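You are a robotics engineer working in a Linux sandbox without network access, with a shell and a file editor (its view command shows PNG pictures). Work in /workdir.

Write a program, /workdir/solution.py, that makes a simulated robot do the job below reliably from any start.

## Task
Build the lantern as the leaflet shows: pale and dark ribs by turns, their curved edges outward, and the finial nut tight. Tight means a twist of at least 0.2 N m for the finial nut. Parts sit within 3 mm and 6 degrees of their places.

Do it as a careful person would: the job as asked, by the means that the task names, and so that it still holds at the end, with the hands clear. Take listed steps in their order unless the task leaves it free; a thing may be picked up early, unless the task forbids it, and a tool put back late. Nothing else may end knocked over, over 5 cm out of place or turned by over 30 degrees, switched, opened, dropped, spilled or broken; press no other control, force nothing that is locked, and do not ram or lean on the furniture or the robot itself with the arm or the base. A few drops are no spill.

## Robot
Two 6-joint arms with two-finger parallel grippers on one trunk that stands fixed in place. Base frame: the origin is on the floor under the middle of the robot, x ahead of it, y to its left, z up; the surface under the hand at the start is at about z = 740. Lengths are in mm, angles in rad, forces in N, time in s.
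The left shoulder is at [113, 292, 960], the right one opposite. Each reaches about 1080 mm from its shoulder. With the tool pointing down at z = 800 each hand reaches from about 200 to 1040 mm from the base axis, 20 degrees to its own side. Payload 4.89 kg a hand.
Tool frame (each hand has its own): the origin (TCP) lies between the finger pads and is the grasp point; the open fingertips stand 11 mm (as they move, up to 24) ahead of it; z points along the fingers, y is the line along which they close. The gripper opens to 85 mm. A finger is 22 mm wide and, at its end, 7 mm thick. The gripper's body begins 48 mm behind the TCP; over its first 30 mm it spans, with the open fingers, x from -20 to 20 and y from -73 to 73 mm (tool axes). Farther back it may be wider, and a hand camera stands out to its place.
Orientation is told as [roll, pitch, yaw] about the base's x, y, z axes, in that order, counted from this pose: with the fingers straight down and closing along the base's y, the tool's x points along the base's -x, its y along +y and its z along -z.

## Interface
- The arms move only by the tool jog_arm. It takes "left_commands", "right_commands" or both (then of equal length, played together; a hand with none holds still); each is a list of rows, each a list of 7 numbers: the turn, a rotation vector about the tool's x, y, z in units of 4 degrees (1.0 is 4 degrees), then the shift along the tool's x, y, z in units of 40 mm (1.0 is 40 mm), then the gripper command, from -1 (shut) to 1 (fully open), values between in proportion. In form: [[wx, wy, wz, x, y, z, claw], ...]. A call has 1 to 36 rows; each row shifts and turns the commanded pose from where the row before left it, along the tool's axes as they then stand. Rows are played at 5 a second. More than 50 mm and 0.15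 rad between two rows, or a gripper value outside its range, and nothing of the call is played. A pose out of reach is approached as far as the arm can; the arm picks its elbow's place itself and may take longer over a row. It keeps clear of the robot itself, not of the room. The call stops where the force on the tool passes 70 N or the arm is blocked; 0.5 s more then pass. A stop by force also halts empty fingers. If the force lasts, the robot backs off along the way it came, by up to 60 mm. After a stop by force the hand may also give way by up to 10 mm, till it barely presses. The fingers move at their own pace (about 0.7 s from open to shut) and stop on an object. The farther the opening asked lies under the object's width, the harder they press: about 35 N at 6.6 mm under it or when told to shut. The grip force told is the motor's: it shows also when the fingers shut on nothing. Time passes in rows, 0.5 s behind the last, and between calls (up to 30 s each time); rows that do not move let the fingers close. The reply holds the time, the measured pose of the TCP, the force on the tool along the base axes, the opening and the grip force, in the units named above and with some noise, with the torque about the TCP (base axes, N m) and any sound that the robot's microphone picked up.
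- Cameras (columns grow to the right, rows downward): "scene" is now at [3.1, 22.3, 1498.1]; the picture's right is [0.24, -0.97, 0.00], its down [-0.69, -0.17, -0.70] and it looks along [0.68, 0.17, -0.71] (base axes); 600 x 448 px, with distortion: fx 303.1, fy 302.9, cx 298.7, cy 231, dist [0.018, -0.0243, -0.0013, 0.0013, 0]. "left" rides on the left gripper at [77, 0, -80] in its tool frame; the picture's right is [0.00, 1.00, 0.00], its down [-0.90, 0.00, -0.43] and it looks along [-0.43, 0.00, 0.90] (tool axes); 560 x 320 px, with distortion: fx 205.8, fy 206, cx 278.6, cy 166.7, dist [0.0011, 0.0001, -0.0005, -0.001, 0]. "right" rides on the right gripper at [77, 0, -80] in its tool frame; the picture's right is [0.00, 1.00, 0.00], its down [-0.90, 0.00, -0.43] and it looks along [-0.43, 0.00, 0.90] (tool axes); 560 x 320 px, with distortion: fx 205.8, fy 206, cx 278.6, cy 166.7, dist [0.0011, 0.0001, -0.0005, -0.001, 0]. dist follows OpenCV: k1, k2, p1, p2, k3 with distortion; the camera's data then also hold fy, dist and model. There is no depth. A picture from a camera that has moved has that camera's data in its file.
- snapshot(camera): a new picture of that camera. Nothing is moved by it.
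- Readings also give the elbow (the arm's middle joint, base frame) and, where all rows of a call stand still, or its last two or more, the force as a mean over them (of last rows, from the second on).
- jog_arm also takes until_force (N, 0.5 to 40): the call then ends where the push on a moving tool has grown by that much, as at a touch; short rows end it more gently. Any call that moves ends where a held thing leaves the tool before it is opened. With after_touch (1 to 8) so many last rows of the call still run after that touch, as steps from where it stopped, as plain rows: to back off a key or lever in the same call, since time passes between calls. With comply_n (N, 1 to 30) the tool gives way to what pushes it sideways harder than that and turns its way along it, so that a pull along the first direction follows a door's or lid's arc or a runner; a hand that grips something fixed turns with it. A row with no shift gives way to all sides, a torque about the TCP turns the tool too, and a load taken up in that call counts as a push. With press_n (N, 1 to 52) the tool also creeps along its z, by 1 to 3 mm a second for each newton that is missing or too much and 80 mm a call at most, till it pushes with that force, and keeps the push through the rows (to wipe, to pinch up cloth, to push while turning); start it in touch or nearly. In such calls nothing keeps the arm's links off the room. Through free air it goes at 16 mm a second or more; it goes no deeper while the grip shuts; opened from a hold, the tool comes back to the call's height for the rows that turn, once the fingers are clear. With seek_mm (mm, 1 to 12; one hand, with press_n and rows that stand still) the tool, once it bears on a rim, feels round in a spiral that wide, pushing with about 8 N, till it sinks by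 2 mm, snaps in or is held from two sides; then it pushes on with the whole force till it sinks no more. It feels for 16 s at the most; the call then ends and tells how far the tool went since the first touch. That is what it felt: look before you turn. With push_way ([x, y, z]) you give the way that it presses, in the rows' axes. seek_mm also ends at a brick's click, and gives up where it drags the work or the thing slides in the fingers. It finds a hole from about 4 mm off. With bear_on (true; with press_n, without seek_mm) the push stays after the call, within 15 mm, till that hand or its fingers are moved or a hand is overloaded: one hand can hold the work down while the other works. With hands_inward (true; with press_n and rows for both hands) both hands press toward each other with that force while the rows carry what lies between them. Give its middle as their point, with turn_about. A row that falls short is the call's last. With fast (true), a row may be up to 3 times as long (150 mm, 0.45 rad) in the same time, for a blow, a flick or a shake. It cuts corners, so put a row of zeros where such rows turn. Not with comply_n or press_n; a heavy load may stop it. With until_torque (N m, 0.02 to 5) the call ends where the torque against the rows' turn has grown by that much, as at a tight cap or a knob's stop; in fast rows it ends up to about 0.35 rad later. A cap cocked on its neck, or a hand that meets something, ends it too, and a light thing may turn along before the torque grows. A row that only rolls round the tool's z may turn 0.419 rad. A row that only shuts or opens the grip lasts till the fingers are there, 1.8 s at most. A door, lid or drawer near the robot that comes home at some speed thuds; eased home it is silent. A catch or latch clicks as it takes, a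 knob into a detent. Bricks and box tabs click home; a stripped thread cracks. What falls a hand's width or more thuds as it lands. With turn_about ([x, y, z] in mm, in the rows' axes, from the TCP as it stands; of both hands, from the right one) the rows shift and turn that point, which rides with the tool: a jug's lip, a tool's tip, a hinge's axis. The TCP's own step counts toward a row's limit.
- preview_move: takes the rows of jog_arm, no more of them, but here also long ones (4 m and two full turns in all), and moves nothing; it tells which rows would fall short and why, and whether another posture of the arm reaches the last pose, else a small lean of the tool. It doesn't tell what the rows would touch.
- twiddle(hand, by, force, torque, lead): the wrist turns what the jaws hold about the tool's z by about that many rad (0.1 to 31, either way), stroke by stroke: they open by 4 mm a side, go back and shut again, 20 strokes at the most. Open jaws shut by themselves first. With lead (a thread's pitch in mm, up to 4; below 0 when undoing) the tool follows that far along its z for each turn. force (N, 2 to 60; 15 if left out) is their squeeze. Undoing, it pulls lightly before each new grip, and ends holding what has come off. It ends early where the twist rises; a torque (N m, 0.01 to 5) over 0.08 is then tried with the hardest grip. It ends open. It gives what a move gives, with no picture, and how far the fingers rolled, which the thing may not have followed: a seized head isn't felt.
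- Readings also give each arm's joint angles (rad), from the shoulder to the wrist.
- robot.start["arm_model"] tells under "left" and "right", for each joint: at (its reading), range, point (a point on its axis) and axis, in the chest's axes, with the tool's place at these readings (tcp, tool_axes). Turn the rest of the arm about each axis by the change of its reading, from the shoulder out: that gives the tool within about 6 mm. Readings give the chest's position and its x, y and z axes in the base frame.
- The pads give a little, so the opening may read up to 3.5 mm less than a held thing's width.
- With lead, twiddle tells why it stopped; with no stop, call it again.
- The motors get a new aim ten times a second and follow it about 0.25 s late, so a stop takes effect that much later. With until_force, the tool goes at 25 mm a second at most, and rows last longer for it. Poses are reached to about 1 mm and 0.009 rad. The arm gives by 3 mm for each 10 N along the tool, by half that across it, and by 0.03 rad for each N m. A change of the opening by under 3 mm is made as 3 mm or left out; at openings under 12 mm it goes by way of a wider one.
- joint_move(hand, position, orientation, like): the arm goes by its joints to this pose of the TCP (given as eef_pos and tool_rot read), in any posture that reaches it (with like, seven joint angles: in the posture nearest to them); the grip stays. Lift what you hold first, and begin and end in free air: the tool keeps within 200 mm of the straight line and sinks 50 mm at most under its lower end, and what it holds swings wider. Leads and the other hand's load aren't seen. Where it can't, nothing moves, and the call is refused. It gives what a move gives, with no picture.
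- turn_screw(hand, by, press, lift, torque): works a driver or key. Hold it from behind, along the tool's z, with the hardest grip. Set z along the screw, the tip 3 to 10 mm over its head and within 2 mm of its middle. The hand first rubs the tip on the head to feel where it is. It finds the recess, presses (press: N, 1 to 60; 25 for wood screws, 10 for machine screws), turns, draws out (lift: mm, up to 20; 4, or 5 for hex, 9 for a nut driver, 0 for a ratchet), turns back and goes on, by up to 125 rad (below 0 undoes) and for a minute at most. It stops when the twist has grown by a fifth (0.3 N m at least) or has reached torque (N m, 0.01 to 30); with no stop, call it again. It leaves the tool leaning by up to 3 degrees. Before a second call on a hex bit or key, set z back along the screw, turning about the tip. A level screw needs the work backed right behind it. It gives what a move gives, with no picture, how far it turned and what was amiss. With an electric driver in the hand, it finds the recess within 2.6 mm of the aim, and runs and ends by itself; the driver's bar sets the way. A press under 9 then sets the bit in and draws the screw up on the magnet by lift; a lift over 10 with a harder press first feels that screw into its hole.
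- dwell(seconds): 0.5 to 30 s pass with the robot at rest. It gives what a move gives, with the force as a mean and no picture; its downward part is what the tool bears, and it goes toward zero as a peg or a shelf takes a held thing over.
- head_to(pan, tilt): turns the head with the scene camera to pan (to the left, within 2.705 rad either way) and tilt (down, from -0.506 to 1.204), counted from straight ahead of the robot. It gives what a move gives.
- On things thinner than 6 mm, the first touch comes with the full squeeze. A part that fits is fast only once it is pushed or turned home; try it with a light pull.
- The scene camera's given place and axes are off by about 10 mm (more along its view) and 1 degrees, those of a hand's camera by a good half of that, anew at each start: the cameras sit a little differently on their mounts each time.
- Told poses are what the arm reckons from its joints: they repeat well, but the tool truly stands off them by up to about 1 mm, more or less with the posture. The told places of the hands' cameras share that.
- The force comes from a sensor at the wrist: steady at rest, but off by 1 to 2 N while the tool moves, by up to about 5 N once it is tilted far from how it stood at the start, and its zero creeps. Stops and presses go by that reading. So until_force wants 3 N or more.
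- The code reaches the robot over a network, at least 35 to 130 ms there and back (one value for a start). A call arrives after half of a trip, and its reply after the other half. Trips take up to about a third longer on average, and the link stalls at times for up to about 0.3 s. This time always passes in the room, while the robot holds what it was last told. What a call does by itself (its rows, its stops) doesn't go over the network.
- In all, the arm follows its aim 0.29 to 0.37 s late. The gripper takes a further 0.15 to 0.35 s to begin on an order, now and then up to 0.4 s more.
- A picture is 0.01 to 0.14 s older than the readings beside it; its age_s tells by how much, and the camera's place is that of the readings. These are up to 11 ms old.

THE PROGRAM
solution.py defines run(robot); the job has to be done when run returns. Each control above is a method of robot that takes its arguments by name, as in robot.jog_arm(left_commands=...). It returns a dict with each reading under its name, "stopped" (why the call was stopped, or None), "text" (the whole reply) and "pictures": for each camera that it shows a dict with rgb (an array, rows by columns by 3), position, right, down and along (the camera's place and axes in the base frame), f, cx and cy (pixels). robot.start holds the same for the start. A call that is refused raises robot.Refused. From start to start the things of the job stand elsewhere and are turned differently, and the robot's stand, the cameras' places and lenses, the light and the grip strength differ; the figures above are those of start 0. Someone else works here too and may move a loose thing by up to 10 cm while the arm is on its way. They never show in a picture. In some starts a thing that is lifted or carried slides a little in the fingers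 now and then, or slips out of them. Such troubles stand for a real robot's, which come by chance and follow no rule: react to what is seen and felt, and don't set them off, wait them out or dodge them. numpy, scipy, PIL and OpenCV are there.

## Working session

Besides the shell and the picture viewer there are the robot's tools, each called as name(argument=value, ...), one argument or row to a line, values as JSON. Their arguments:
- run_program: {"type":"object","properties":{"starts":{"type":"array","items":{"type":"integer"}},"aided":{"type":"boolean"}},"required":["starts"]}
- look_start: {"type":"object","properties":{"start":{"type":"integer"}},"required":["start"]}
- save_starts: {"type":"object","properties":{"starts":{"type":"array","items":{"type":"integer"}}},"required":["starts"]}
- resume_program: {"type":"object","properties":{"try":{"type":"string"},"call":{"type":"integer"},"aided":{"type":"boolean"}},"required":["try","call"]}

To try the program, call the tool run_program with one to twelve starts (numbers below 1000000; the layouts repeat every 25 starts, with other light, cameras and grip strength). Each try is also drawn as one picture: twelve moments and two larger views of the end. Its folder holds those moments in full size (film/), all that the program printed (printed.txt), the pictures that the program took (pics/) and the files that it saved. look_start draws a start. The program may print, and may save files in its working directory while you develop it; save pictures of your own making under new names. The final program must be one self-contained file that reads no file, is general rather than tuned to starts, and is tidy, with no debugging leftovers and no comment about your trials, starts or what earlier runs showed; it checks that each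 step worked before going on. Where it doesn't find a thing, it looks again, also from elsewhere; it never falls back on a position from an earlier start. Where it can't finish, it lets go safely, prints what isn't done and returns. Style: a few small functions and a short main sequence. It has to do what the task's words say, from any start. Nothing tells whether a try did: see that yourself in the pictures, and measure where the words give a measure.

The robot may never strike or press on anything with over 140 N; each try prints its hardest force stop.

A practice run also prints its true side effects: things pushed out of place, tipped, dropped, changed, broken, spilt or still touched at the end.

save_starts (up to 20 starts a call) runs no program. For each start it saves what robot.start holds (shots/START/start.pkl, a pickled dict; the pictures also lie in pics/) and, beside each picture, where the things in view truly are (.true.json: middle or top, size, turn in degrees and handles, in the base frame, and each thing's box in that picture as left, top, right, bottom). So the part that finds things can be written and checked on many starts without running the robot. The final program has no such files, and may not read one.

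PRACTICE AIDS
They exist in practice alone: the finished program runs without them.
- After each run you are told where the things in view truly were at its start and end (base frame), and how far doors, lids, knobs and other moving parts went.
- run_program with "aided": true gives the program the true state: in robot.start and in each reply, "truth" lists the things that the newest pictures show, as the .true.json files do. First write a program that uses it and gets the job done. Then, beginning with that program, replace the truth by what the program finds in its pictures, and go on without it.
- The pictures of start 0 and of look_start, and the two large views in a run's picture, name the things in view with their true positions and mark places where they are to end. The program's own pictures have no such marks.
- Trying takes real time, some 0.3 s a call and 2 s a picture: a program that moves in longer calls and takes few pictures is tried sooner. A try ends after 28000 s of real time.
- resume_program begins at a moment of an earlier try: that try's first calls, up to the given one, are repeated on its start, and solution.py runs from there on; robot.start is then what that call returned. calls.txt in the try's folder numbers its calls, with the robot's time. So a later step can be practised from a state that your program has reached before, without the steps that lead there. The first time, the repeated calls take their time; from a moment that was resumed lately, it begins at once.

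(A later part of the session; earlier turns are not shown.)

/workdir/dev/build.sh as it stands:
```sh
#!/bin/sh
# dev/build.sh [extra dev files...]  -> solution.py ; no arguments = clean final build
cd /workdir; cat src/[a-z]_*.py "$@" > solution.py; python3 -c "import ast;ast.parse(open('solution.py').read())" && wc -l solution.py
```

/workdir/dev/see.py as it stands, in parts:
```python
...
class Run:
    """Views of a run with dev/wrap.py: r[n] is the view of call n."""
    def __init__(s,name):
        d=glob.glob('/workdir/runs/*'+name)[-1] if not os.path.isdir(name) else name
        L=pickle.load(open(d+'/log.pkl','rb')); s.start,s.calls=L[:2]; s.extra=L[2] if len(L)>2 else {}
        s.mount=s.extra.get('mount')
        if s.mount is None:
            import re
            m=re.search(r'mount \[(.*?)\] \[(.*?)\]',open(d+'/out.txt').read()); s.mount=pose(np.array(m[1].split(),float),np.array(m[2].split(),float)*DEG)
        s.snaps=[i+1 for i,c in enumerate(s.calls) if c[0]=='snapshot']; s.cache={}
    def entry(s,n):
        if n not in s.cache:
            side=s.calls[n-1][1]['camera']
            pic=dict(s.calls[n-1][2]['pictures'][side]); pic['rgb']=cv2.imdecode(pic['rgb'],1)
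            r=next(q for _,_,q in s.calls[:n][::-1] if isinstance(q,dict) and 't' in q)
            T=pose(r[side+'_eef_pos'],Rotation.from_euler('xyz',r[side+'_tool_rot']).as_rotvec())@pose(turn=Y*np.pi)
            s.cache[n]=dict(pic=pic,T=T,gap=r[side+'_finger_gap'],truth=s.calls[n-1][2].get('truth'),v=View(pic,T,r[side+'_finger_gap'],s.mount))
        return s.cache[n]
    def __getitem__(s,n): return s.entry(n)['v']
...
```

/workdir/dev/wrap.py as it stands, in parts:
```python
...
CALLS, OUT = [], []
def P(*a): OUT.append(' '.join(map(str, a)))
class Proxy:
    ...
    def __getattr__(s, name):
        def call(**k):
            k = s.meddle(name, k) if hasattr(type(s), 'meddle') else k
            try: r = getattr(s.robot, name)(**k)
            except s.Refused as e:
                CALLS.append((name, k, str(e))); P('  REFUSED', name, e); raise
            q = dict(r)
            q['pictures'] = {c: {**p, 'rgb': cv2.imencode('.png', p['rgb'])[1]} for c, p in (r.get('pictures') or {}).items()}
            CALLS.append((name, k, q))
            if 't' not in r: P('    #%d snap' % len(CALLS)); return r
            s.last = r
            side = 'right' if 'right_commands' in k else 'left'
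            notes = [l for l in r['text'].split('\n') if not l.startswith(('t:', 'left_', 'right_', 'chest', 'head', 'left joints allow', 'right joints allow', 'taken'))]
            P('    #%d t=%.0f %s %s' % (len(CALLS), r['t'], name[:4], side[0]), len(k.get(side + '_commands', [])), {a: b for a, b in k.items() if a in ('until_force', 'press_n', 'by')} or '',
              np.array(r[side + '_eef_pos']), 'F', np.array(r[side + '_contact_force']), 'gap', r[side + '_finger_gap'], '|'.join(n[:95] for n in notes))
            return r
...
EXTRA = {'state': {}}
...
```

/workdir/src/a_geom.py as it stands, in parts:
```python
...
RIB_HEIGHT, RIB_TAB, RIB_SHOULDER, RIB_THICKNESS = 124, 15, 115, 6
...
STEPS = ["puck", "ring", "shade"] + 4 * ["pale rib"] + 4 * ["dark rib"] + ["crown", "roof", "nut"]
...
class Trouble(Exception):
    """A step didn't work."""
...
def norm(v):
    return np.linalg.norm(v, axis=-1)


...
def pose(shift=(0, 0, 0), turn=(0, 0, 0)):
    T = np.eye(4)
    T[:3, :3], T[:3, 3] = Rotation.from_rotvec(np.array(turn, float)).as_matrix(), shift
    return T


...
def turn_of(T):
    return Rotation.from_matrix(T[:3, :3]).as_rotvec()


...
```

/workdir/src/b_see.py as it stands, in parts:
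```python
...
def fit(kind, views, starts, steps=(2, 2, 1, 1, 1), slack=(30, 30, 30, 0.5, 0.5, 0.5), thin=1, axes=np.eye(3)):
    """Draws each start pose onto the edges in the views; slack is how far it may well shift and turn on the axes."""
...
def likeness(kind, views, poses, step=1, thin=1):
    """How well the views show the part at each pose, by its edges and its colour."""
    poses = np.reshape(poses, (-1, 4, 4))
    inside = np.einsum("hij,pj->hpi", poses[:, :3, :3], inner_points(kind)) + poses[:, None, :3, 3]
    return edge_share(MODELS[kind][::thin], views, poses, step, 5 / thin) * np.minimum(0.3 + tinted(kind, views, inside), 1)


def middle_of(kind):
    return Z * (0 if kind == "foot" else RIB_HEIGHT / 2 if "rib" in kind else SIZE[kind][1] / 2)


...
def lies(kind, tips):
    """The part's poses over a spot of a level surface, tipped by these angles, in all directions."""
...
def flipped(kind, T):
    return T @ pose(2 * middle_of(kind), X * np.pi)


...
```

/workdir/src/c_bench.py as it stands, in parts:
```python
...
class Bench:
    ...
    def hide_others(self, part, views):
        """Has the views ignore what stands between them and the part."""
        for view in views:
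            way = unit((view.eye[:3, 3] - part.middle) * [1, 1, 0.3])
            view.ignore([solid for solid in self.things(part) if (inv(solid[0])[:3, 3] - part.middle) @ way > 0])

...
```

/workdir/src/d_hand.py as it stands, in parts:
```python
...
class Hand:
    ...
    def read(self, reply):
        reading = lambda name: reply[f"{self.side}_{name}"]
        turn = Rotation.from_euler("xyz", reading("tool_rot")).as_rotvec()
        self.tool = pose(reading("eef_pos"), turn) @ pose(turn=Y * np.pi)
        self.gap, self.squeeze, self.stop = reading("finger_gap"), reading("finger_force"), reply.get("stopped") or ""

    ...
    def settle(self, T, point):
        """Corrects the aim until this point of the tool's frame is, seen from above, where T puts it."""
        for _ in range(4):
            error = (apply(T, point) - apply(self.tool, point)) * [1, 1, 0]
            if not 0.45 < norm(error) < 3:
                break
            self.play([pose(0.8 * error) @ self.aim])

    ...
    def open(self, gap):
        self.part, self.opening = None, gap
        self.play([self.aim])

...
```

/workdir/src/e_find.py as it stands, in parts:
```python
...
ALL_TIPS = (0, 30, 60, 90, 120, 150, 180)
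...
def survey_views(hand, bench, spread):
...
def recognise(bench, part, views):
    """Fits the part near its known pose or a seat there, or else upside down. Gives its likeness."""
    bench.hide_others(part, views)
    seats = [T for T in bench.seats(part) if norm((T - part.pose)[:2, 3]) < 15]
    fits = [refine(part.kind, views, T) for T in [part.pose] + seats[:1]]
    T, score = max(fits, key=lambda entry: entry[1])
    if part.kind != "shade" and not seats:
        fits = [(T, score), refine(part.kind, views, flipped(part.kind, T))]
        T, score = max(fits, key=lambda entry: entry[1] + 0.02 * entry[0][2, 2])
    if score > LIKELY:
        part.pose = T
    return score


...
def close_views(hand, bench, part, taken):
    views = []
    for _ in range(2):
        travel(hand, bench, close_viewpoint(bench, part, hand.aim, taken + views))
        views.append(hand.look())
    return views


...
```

run_program(
  starts=[302,305,312,313],
  aided=true,
)

```text
start 302: the program ran to its end; ended at 888 s after 344 calls; force stops 0; side effects: none; picture: runs/016_start302/film.png
truly, at the start (base frame, mm): battery puck middle [826.0, 383.0, 758.0], turned 94.0 degrees; lamp ring middle [438.0, 103.0, 756.0], turned -138.0 degrees; tube shade middle [1050.0, 264.0, 769.0], turned 47.0 degrees; pale rib middle [879.0, 505.0, 813.0], turned 45.0 degrees; dark rib middle [549.0, 104.0, 813.0], turned -135.0 degrees; pale rib middle [584.0, 68.0, 813.0], turned -135.0 degrees; dark rib middle [915.0, 469.0, 813.0], turned 45.0 degrees; pale rib middle [985.0, 398.0, 813.0], turned 45.0 degrees; dark rib middle [514.0, 139.0, 813.0], turned -135.0 degrees; pale rib middle [620.0, 33.0, 813.0], turned -135.0 degrees; dark rib middle [950.0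, 434.0, 813.0], turned 45.0 degrees; slotted crown middle [823.0, 133.0, 760.0], turned -144.0 degrees; lantern roof middle [917.0, 221.0, 759.0], turned -59.0 degrees; finial nut middle [592.0, 288.0, 762.0], turned 39.0 degrees; address label middle [525.0, -108.0, 815.0], turned -135.0 degrees; label feeder middle [559.0, -142.0, 777.0], turned -135.0 degrees
truly, at the end (base frame, mm): tube shade middle [728.0, 291.0, 825.0], turned 137.0 degrees; dark rib middle [690.0, 254.0, 823.0], turned -136.0 degrees; pale rib middle [728.0, 237.0, 823.0], turned -91.0 degrees; dark rib middle [766.0, 252.0, 823.0], turned -46.0 degrees; pale rib middle [782.0, 290.0, 823.0], turned -1.0 degrees; dark rib middle [691.0, 329.0, 823.0], turned 134.0 degrees; pale rib middle [675.0, 292.0, 823.0], turned 179.0 degrees; dark rib middle [767.0, 328.0, 823.0], turned 44.0 degrees; slotted crown middle [728.0, 291.0, 886.0], turned -91.0 degrees; lantern roof middle [728.0, 291.0, 907.0], turned -10.0 degrees; finial nut middle [729.0, 291.0, 930.0], turned 58.0 degrees; lantern foot middle [729.0, 291.0, 840.0], turned -136.0 degrees; lantern kit board middle [753.0, 265.0, 753.0], turned -135.0 degrees; address label middle [525.0, -108.0, 815.0], turned -135.0 degrees; label feeder middle [559.0, -142.0, 777.0], turned -135.0 degrees; lantern leaflet middle [983.0, -20.0, 873.0], turned -135.0 degrees
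The puck: it isn't where it was seen.
The lantern is built and its nut is tight.
t 888.0 calls 344

start 305: the program ran to its end; ended at 831 s after 335 calls; force stops 0; side effects: none; picture: runs/016_start305/film.png
truly, at the start (base frame, mm): battery puck middle [851.0, 414.0, 758.0], turned -25.0 degrees; lamp ring middle [576.0, 309.0, 752.0], turned 19.0 degrees; tube shade middle [853.0, 247.0, 799.0], turned -159.0 degrees; pale rib middle [915.0, 540.0, 813.0], turned 45.0 degrees; dark rib middle [584.0, 139.0, 813.0], turned -135.0 degrees; pale rib middle [620.0, 104.0, 813.0], turned -135.0 degrees; dark rib middle [950.0, 505.0, 813.0], turned 45.0 degrees; pale rib middle [1021.0, 434.0, 813.0], turned 45.0 degrees; dark rib middle [549.0, 174.0, 813.0], turned -135.0 degrees; pale rib middle [655.0, 68.0, 813.0], turned -135.0 degrees; dark rib middle [985.0, 469.0, 813.0], turned 45.0 degrees; slotted crown middle [744.0, 168.0, 760.0], turned -135.0 degrees; lantern roof middle [1068.0, 366.0, 758.0], turned -34.0 degrees; finial nut middle [651.0, 250.0, 762.0], turned 35.0 degrees; address label middle [561.0, -73.0, 815.0], turned -135.0 degrees; label feeder middle [595.0, -107.0, 777.0], turned -135.0 degrees
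truly, at the end (base frame, mm): tube shade middle [763.0, 325.0, 825.0], turned -170.0 degrees; dark rib middle [726.0, 288.0, 823.0], turned -135.0 degrees; pale rib middle [763.0, 272.0, 823.0], turned -90.0 degrees; dark rib middle [801.0, 288.0, 823.0], turned -45.0 degrees; pale rib middle [817.0, 325.0, 823.0], turned 0.0 degrees; dark rib middle [726.0, 363.0, 823.0], turned 135.0 degrees; pale rib middle [710.0, 325.0, 823.0], turned 180.0 degrees; dark rib middle [801.0, 363.0, 823.0], turned 45.0 degrees; slotted crown middle [763.0, 326.0, 886.0], turned -135.0 degrees; lantern roof middle [763.0, 325.0, 907.0], turned -21.0 degrees; finial nut middle [763.0, 325.0, 930.0], turned 48.0 degrees; lantern foot middle [763.0, 325.0, 840.0], turned -135.0 degrees; lantern kit board middle [788.0, 301.0, 753.0], turned -135.0 degrees; lantern leaflet middle [964.0, -17.0, 873.0], turned -133.0 degrees
The dark rib: it slipped out of the fingers.
The nut: the right hand met something on its way to it.
The lantern is built and its nut is tight.
t 830.7 calls 335

start 312: the program ran to its end; ended at 808 s after 305 calls; force stops 0; side effects: none; picture: runs/016_start312/film.png
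truly, at the start (base frame, mm): battery puck middle [986.0, 494.0, 758.0], turned 92.0 degrees; lamp ring middle [835.0, 343.0, 756.0], turned -43.0 degrees; tube shade middle [797.0, 47.0, 789.0], turned -140.0 degrees; pale rib middle [879.0, 505.0, 813.0], turned 45.0 degrees; dark rib middle [549.0, 104.0, 813.0], turned -135.0 degrees; pale rib middle [584.0, 68.0, 813.0], turned -135.0 degrees; dark rib middle [915.0, 469.0, 813.0], turned 45.0 degrees; pale rib middle [985.0, 398.0, 813.0], turned 45.0 degrees; dark rib middle [514.0, 139.0, 813.0], turned -135.0 degrees; pale rib middle [620.0, 33.0, 813.0], turned -135.0 degrees; dark rib middle [950.0, 434.0, 813.0], turned 45.0 degrees; slotted crown middle [709.0, 133.0, 760.0], turned -135.0 degrees; lantern roof middle [926.0, 310.0, 761.0], turned 28.0 degrees; finial nut middle [598.0, 239.0, 762.0], turned -17.0 degrees; address label middle [525.0, -108.0, 815.0], turned -135.0 degrees; label feeder middle [559.0, -142.0, 777.0], turned -135.0 degrees
truly, at the end (base frame, mm): tube shade middle [727.0, 291.0, 825.0], turned -117.0 degrees; pale rib middle [728.0, 344.0, 823.0], turned 91.0 degrees; dark rib middle [690.0, 253.0, 823.0], turned -135.0 degrees; pale rib middle [728.0, 237.0, 823.0], turned -90.0 degrees; dark rib middle [766.0, 253.0, 823.0], turned -45.0 degrees; pale rib middle [781.0, 291.0, 823.0], turned 0.0 degrees; dark rib middle [690.0, 329.0, 823.0], turned 135.0 degrees; pale rib middle [674.0, 291.0, 823.0], turned 180.0 degrees; dark rib middle [766.0, 329.0, 823.0], turned 45.0 degrees; slotted crown middle [728.0, 291.0, 886.0], turned -135.0 degrees; lantern roof middle [728.0, 291.0, 907.0], turned 21.0 degrees; finial nut middle [728.0, 291.0, 930.0], turned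 -25.0 degrees; lantern foot middle [728.0, 291.0, 840.0], turned -135.0 degrees; lantern kit board middle [753.0, 265.0, 753.0], turned -135.0 degrees; address label middle [525.0, -108.0, 815.0], turned -135.0 degrees; lantern leaflet middle [901.0, -61.0, 873.0], turned -134.0 degrees
The lantern is built and its nut is tight.
t 808.4 calls 305

start 313: the program ran to its end; ended at 835 s after 318 calls; force stops 0; side effects: none; picture: runs/016_start313/film.png
truly, at the start (base frame, mm): battery puck middle [663.0, 395.0, 755.0], turned -180.0 degrees; lamp ring middle [468.0, 124.0, 752.0], turned -22.0 degrees; tube shade middle [1041.0, 373.0, 799.0], turned 145.0 degrees; pale rib middle [915.0, 540.0, 813.0], turned 45.0 degrees; dark rib middle [584.0, 139.0, 813.0], turned -135.0 degrees; pale rib middle [620.0, 104.0, 813.0], turned -135.0 degrees; dark rib middle [950.0, 505.0, 813.0], turned 45.0 degrees; pale rib middle [1021.0, 434.0, 813.0], turned 45.0 degrees; dark rib middle [549.0, 174.0, 813.0], turned -135.0 degrees; pale rib middle [655.0, 68.0, 813.0], turned -135.0 degrees; dark rib middle [985.0, 469.0, 813.0], turned 45.0 degrees; slotted crown middle [713.0, -12.0, 757.0], turned 52.0 degrees; lantern roof middle [948.0, 217.0, 751.0], turned 24.0 degrees; finial nut middle [588.0, 292.0, 762.0], turned 48.0 degrees; address label middle [561.0, -73.0, 815.0], turned -135.0 degrees; label feeder middle [595.0, -107.0, 777.0], turned -135.0 degrees
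truly, at the end (base frame, mm): tube shade middle [765.0, 324.0, 825.0], turned 75.0 degrees; pale rib middle [764.0, 379.0, 823.0], turned 90.0 degrees; dark rib middle [726.0, 287.0, 823.0], turned -135.0 degrees; pale rib middle [764.0, 272.0, 823.0], turned -90.0 degrees; dark rib middle [802.0, 287.0, 823.0], turned -45.0 degrees; pale rib middle [817.0, 325.0, 823.0], turned 0.0 degrees; dark rib middle [726.0, 363.0, 823.0], turned 135.0 degrees; pale rib middle [710.0, 325.0, 823.0], turned -180.0 degrees; dark rib middle [802.0, 363.0, 823.0], turned 45.0 degrees; slotted crown middle [764.0, 325.0, 886.0], turned 90.0 degrees; lantern roof middle [764.0, 325.0, 907.0], turned 71.0 degrees; finial nut middle [764.0, 325.0, 930.0], turned -128.0 degrees; lantern foot middle [764.0, 325.0, 840.0], turned -135.0 degrees; lantern kit board middle [789.0, 300.0, 753.0], turned -135.0 degrees
The lantern is built and its nut is tight.
t 834.8 calls 318
```

```bash
cd /workdir; F='grep -v -e snap -e clear_path'; grep -B12 -A42 "PRINT The dark" runs/016_start305/out.txt | $F | cut -c1-175; echo ......; sed -n '/mount nut/,$p' runs/016_start305/out.txt | $F | cut -c1-175; echo .....; grep -B8 -A12 "PRINT The puck" runs/016_start302/out.txt | $F | cut -c1-175
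```

```text
  follow_foot (0.0s) [763.5 324.9 775.8] -135.02
mount dark rib
  plan_seating (0.0s) lean 10 width 6 open 26 at [980.  463.5 873.8] tilt 170.0 x -135
take dark rib
    #154 t=320 jog_ l 10  [972.8 456.  931.1] F [-0.2 -1.   0.4] gap 20.1 
    #155 t=322 jog_ l 1  [972.8 456.  930.9] F [-0.4 -0.8  0.1] gap 26.0 
  shift_of (0.0s) dark rib 0.2 edges 0.75 ERR [ 0.4 -0.  -0.2] true tilt 0 yaw 45.0
    #157 t=325 jog_ l 8 {'until_force': 8} [980.1 463.2 872. ] F [ 0.2 -0.7  0.4] gap 26.0 
    #158 t=326 jog_ l 1  [980.1 463.2 871.9] F [ 0.2 -0.7  0.6] gap 6.0 
    #159 t=329 jog_ l 4 {'until_force': 20} [980.3 463.3 917.5] F [ 0.2 -1.1 -0.9] gap 0.0 stopped in row 4 (left hand): the held thing left the tool; the commanded pose is no
PRINT The dark rib: it slipped out of the fingers.
recover dark rib
    #160 t=330 jog_ l 1  [980.2 463.4 917.5] F [ 0.1 -0.7 -0.7] gap 13.9 
    #161 t=333 jog_ l 5 {'until_force': 15} [972.9 456.3 976.6] F [ 0.4 -0.8 -0.1] gap 13.9 
find dark rib
    #162 t=334 jog_ l 4  [972.  460.3 994.7] F [-0.5 -1.4 -0.3] gap 13.9 
    #164 t=339 jog_ l 17  [952.7 520.  993.1] F [-1.5 -2.  -0.3] gap 13.9 
  recognise (0.0s) dark rib 0.75 [983.2 466.3 751.1] tilt 0.0 x 46 ERR [ 0.6 -0.2  0.1] true tilt 0 yaw 46.0
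  follow_foot (0.0s) [763.5 324.9 775.8] -135.02
  plan_seating (0.0s) lean 10 width 6 open 26 at [980.2 463.2 874. ] tilt 170.0 x -134
take dark rib
    #166 t=344 jog_ l 20  [972.7 455.7 933.5] F [ 0.1 -0.7  0. ] gap 13.9 
    #167 t=345 jog_ l 1  [973.1 455.  933.3] F [ 0.1 -0.7 -0.1] gap 26.0 
  shift_of (0.0s) dark rib 0.5 edges 0.70 ERR [ 0.6 -0.2  0.1] true tilt 0 yaw 46.0
    #169 t=348 jog_ l 8 {'until_force': 8} [979.8 462.4 874.1] F [ 0.3 -0.8  0.3] gap 26.0 
    #170 t=350 jog_ l 1  [979.7 462.5 874.1] F [-0.1 -0.9  0.3] gap 6.0 
    #171 t=352 jog_ l 4 {'until_force': 20} [979.7 462.3 919.2] F [-0.2 -1.3 -0.7] gap 6.0 
put
    #172 t=355 jog_ l 11  [795.4 356.4 925.6] F [ 0.  -0.4 -0.2] gap 6.0 
lower
    #173 t=357 jog_ l 6 {'until_force': 6} [795.1 356.1 901.4] F [ 0.  -0.6  0. ] gap 6.0 
    #174 t=358 jog_ l 1  [794.6 357.2 901.5] F [ 0.2 -1.1 -0.1] gap 6.0 
    #175 t=359 jog_ l 1  [795.7 357.4 902.5] F [ 0.  -1.1 -0.4] gap 6.0 
    #176 t=360 jog_ l 1  [795.6 357.4 902.6] F [-0.1 -0.7 -0.3] gap 6.0 
    #177 t=360 jog_ l 1  [795.2 355.9 902.7] F [ 0.2 -1.  -0.2] gap 6.0 
    #178 t=362 jog_ l 6 {'until_force': 6} [794.6 356.1 884.2] F [ 0.5 -0.5  0.2] gap 6.0 stopped in row 6 (left hand): the force on the tool changed by as much as was asked; 
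    #179 t=364 jog_ l 1  [794.6 356.1 884.2] F [ 0.1 -0.6  0.5] gap 20.1 
    #180 t=367 jog_ l 4 {'until_force': 15} [787.5 349.1 943.3] F [ 0.1 -1.2 -0.5] gap 20.1 
find dark rib
    #181 t=371 jog_ l 18  [810.2 353.2 988.8] F [0.7 0.5 0. ] gap 20.1 
    #183 t=379 jog_ l 34  [793.5 370.9 988.8] F [-0.8 -1.  -0.1] gap 20.1 
  recognise (0.0s) dark rib 0.65 [798.3 360.2 762. ] tilt 0.0 x 44 ERR [-0.2 -0.3  1. ] true tilt 0 yaw 45.0
......
mount nut
find nut
    #279 t=564 jog_ l 7  [658.  260.3 929.1] F [ 0.6 -0.3  0.5] gap 71.2 
    #281 t=568 jog_ l 16  [598.2 280.6 927.9] F [-1.1 -2.3  0.6] gap 71.2 
  recognise (0.1s) nut 0.77 [650.9 249.3 772.2] tilt 179.5 x 3 ERR [-0.  -0.8 -1.8] true tilt 0 yaw 35.0
  follow_foot (0.0s) [763.5 324.9 775.8] -134.97
  plan_seating (0.0s) None
  plan_seating (0.6s) lean 0 width 27 open 47 at [651.  249.1 742.4] tilt 0.5 x -177
  plan_regrip (0.7s) None
  plan_handover (0.2s) lean 180 width 27 open 47 at [650.9 249.3 774.1] tilt 179.5 x 168
take nut
    #283 t=571 jog_ l 7  [649.1 250.  834.9] F [ 0.6 -0.2  0.7] gap 47.3 
    #284 t=572 jog_ l 1  [649.2 250.1 835.1] F [ 0.7 -0.3  0.7] gap 47.3 
  shift_of (0.0s) nut 0.3 edges 0.73 ERR [-0.  -0.8 -1.8] true tilt 0 yaw 35.0
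    #286 t=575 jog_ l 8 {'until_force': 8} [649.4 249.2 775. ] F [ 0.8 -0.4  0.2] gap 47.3 
    #287 t=577 jog_ l 1  [649.3 249.2 775.2] F [ 0.6 -0.6  0.5] gap 26.9 
    #288 t=579 jog_ l 4 {'until_force': 20} [649.5 249.  820. ] F [ 0.6 -0.5 -1.2] gap 26.9 
hand_over
    #289 t=584 jog_ r 20  [ 598.7  121.4 1009.3] F [-2.8 -1.3 -2.3] gap 38.4 
    #290 t=585 jog_ r 3  [ 598.7  121.3 1009.2] F [-2.5 -1.  -2.1] gap 38.4 
    #291 t=586 jog_ r 1 {'until_force': 15} [ 601.4  119.9 1010. ] F [-2.5 -0.4 -2.5] gap 38.4 
    #292 t=588 jog_ l 8  [ 696.6  216.5 1025.2] F [ 1.  -0.6 -1.3] gap 26.9 
    #293 t=590 jog_ r 3  [ 643.4  163.4 1010.5] F [-2.7 -1.1 -2.3] gap 38.4 
    #294 t=592 jog_ r 8 {'until_force': 8} [ 672.7  192.3 1010.4] F [-3.2 -0.7 -2.3] gap 38.4 stopped in row 7 (right hand): the force on the tool changed by as much as was as
PRINT The nut: the right hand met something on its way to it.
recover nut
park
    #295 t=593 jog_ r 1  [ 672.6  192.  1010.4] F [-2.9 -0.9 -2.2] gap 38.4 
    #296 t=596 jog_ r 4 {'until_force': 15} [ 629.9  150.2 1011.2] F [-2.1 -0.6 -2.5] gap 38.4 
    #297 t=602 jog_ r 23  [ 398.1 -398.7 1103.4] F [ 0.4  0.1 -0.2] gap 38.4 
    #298 t=603 jog_ r 3  [ 398.6 -398.8 1103.3] F [ 0.7  0.2 -0.2] gap 38.4 
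    #299 t=604 jog_ r 1 {'until_force': 15} [ 400.5 -400.6 1100.1] F [ 0.3  0.2 -0.1] gap 38.4 
set_down
    #300 t=604 jog_ l 1 {'until_force': 20} [ 698.2  218.8 1030.7] F [ 0.5 -0.7 -1. ] gap 26.9 
    #301 t=606 jog_ l 6  [ 586.9  258.  1030.3] F [ 0.8 -0.8 -0.6] gap 26.9 
    #302 t=608 jog_ l 3  [ 587.   257.9 1030.1] F [ 0.9 -0.8 -0.7] gap 26.9 
    #303 t=608 jog_ l 1 {'until_force': 15} [ 585.9  255.5 1030.6] F [ 1.  -0.3 -0.9] gap 26.9 
    #304 t=616 jog_ l 36 {'until_force': 5} [586.  255.2 890.2] F [ 0.3 -0.6 -0.3] gap 26.9 
    #305 t=623 jog_ l 35 {'until_force': 5} [585.8 254.6 775.1] F [ 0.8 -0.4  1. ] gap 26.9 stopped in row 32 (left hand): the force on the tool changed by as much as was aske
    #306 t=624 jog_ l 1  [585.7 254.6 775.1] F [ 0.3 -0.6  0.5] gap 40.5 
    #307 t=628 jog_ l 4 {'until_force': 15} [585.5 254.6 835.1] F [ 0.6 -0.7 -0.1] gap 40.5 
find nut
    #308 t=629 jog_ l 4  [574.8 254.6 926.3] F [ 0.2 -1.5 -0.1] gap 40.5 
    #310 t=634 jog_ l 18  [586.7 193.9 925.3] F [ 0.8 -0.6  0.4] gap 40.5 
  recognise (0.1s) nut 0.74 [587.6 254.5 750.4] tilt 0.0 x 20 ERR [-0.4 -0.5  0.4] true tilt 0 yaw 48.0
  follow_foot (0.0s) [763.4 324.9 775.8] -134.93
  plan_seating (0.7s) lean 0 width 27 open 47 at [587.6 254.5 780.3] tilt 180.0 x 170
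take nut
    #312 t=639 jog_ l 20  [587.1 254.9 840.1] F [ 0.3 -1.1  0. ] gap 40.5 
    #313 t=640 jog_ l 1  [587.1 254.8 840. ] F [ 0.2 -0.9  0.1] gap 47.6 
  shift_of (0.0s) nut 0.2 edges 0.73 ERR [-0.4 -0.5  0.4] true tilt 0 yaw 48.0
    #315 t=643 jog_ l 8 {'until_force': 8} [587.3 254.7 780.3] F [ 0.3 -0.6  0.9] gap 47.6 
    #316 t=645 jog_ l 1  [587.3 254.7 780.3] F [ 0.1 -1.   0.7] gap 26.4 
    #317 t=647 jog_ l 4 {'until_force': 20} [586.8 254.5 825.2] F [ 0.4 -0.6 -1. ] gap 26.4 
put
    #318 t=651 jog_ l 14  [763.4 324.4 984.9] F [ 0.5 -0.5 -0.4] gap 26.4 
  look_in_hand (0.0s) [763.4 324.5 954.9] tilt 0.1 x 45 ERR [ 0.5 -0.6 -0.1] true tilt 0 yaw 73.0
lower
    #320 t=653 jog_ l 6 {'until_force': 6} [763.5 324.2 962.3] F [ 0.5 -0.5 -0.4] gap 26.4 
    #321 t=654 jog_ l 1  [763.  325.2 962.3] F [ 0.8 -0.5 -0.5] gap 26.4 
    #322 t=655 jog_ l 1  [762.9 325.2 962.2] F [ 0.6 -0.5 -0.6] gap 26.4 
    #323 t=656 jog_ l 1  [763.4 324.2 961.8] F [ 0.2 -0.5 -0.3] gap 26.4 
    #324 t=657 jog_ l 1  [764.2 325.7 962.7] F [ 0.4 -0.8 -0.7] gap 26.4 
    #325 t=658 jog_ l 3 {'until_force': 6} [763.5 325.  955.7] F [ 0.2 -0.4  0.6] gap 26.4 stopped in row 3 (left hand): the force on the tool changed by as much as was asked;
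tighten
    #326 t=722 twid l 0 {'by': 31} [763.9 325.3 952.1] F [ 0.5 -0.7 -0.4] gap 40.8 fingers rolled: 18.5|strokes: 7
    #327 t=786 twid l 0 {'by': 31} [763.  325.2 948.7] F [ 0.8 -1.   0. ] gap 40.8 fingers rolled: 15.708|strokes: 6
    #328 t=820 twid l 0 {'by': 31} [762.6 325.2 948.7] F [ 0.5 -0.3  0. ] gap 40.8 fingers rolled: 3.56|strokes: 4|stopped: the twist at the wrist rose to the torque asked for
    #329 t=820 jog_ l 1  [762.6 325.2 948.7] F [ 0.4 -0.3  0.1] gap 40.8 
    #330 t=824 jog_ l 5 {'until_force': 15} [ 761.5  325.1 1008.8] F [ 0.8 -0.2  0.2] gap 40.8 
find nut
    #331 t=825 jog_ l 4  [ 750.   324.5 1096.1] F [-0.3 -1.4 -0.3] gap 40.8 
    #333 t=830 jog_ l 18  [ 763.2  263.2 1094.4] F [1.1 0.  0.4] gap 40.8 
  recognise (0.0s) nut 0.70 [763.4 324.9 918.6] tilt 0.1 x 47 ERR [ 0.4 -0.1  0.6] true tilt 0 yaw 48.0
  follow_foot (0.0s) [763.4 324.9 775.8] -134.93
PRINT The lantern is built and its nut is tight.
    #335 t=831 jog_ l 2  [ 763.1  263.2 1099.9] F [ 0.8 -0.7  0.1] gap 40.8 
.....
  follow_foot (0.0s) [728.4 289.9 774.3] -135.24
  plan_seating (0.1s) lean 40 width 51 open 71 at [819.4 382.8 774.4] tilt 140.0 x -180
take puck
    #28 t=56 jog_ l 8  [780.9 382.9 821. ] F [-0.9  1.4  0.8] gap 71.1 
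    #29 t=56 jog_ l 1  [780.9 383.  821. ] F [-1.   1.6  0.9] gap 71.1 
  shift_of (0.0s) puck inf edges 0.02 ERR [-47.2  74.9  -0.1] true tilt 0 yaw 96.0
PRINT The puck: it isn't where it was seen.
recover puck
    #31 t=58 jog_ l 1  [780.9 383.  821. ] F [-0.6  1.5  1.2] gap 71.1 
    #32 t=60 jog_ l 5 {'until_force': 15} [742.8 382.5 866.2] F [-0.6  1.7  0.6] gap 71.1 
find puck
    #33 t=62 jog_ l 6  [813.5 383.  923.8] F [-0.6  0.8  1.1] gap 71.1 
    #35 t=67 jog_ l 18  [825.5 321.3 922.9] F [-1.  -0.3  1. ] gap 71.1 
  recognise (0.0s) puck 0.01 [825.8 382.9 749.4] tilt 0.0 x 0 ERR [-47.2  74.9  -0.1] true tilt 0 yaw 96.0
  seek_out (0.2s) puck 0.88 [872.  308.7 748.9] tilt 0.7 x 4 ERR [-0.9  0.7 -0.6] true tilt 0 yaw 96.0
```

```bash
cd /workdir; python3 - <<'E'
def sub(p,a,b):
    s=open(p).read(); assert s.count(a)==1,(p,a,s.count(a)); open(p,'w').write(s.replace(a,b))
sub('src/e_find.py','if part.kind != "shade" and not seats:','if part.kind not in ("shade", "nut") and not seats:')
sub('src/b_see.py','''    return T @ pose(2 * middle_of(kind), X * np.pi)''','''    return T @ pose(Z * (RIB_TAB + RIB_SHOULDER) if "rib" in kind else 2 * middle_of(kind), X * np.pi)''')
sub('src/d_hand.py','0.45 < norm(error) < 3','0.6 < norm(error) < 3')
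sub('dev/wrap.py',"            q = dict(r)\n","            if hasattr(type(s), 'after'): s.after(r)\n            q = dict(r)\n")
E
cat > dev/drop.py <<'E'


# ---- fault injection: lets go of parts while they are carried
DROP = dict(armed=False, done=False, count=0, plan=None, rng=None)
def choose(rng): return set(rng.choice(np.arange(3, 11), 3, replace=False))
def meddle(s, name, k):
    if DROP['rng'] is None:
        DROP['rng'] = np.random.default_rng(int(abs(sum(s.start['left_eef_pos'])) * 10)); DROP['plan'] = choose(DROP['rng'])
    if DROP['armed'] and name == 'jog_arm' and 'left_commands' in k:
        rows = [list(r) for r in k['left_commands']]; cut = DROP['rng'].integers(0, max(1, len(rows) - 1))
        wide = min(1, 2 * (s.last['left_finger_gap'] + 12) / 85 - 1)
        rows = rows[:cut] + [r[:6] + [wide] for r in rows[cut:cut + 3]] + [[0] * 6 + [wide]] * 2
        DROP.update(armed=False, done=True); P('  INJECT drop at row', cut, 'of', len(k['left_commands']))
        s.robot.jog_arm(left_commands=rows[:36]); return {'left_commands': [[0] * 6 + [-1]]}
    return k
def after(s, r):
    if DROP['done']: DROP['done'] = False; r['stopped'] = 'the held thing left the tool'
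Proxy.meddle, Proxy.after = meddle, after
_put, _mount = put, mount
def mount(*a):
    DROP['now'] = DROP['count'] in DROP['plan']; DROP['count'] += 1
    return _mount(*a)
def put(hand, bench, target):
    DROP['armed'], DROP['now'] = DROP['now'], False
    return _put(hand, bench, target)
E
cat > dev/c2.py <<'E'


# ---- data on dropped ribs: finds them with the truth's help
_find, _recover = find, recover
EXTRA['cases'] = []
STEPS[:] = STEPS[:11]
def recover(left, right, bench, part):
    _recover(left, right, bench, part); part.lost = 'rib' in part.kind and not right.part
def find(hand, bench, part):
    if not getattr(part, 'lost', False): return _find(hand, bench, part)
    part.lost = False; case = dict(kind=part.kind, index=bench.parts.index(part), guess=part.pose, a=len(CALLS)); EXTRA['cases'].append(case)
    close_views(hand, bench, part, []); case['b'] = len(CALLS)
    views = survey_views(hand, bench, 1); case['c'] = len(CALLS)
    seen = [t for n, k, q in CALLS[case['a']:] if n == 'snapshot' for t in q['truth'] or [] if t['name'] == part.kind]
    new = [t for t in seen if min(norm(p.middle - t['centre']) for p in bench.parts if p is not part and p.kind == part.kind) > 12]
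    if not new: P('NOT IN TRUTH'); raise Trouble('gone')
    case['truth'] = t = new[-1]; P('  TRUTH', t['centre'], t['tilt'], t['yaw'])
    part.pose = pose(t['centre']) @ pose(turn=X * np.pi / 2) @ pose(-middle_of(part.kind))
    near = close_views(hand, bench, part, []); near += close_views(hand, bench, part, near); case['d'] = len(CALLS)
    bench.hide_others(part, near)
    starts = [pose(t['centre']) @ pose(turn=turn_of(T)) @ pose(-middle_of(part.kind) - 3.5 * X) for T in lies(part.kind, ALL_TIPS)]
    poses = fit(part.kind, near, starts, (3, 3, 2, 2, 1, 1), (5, 5, 5, .3, .3, .3))
    part.pose = poses[np.argmax(likeness(part.kind, near, poses))]
    recognise(bench, part, near); part.sure = True; case['pose'] = part.pose
E
dev/build.sh dev/wrap.py dev/drop.py dev/c2.py
```

```text
1497 solution.py
```

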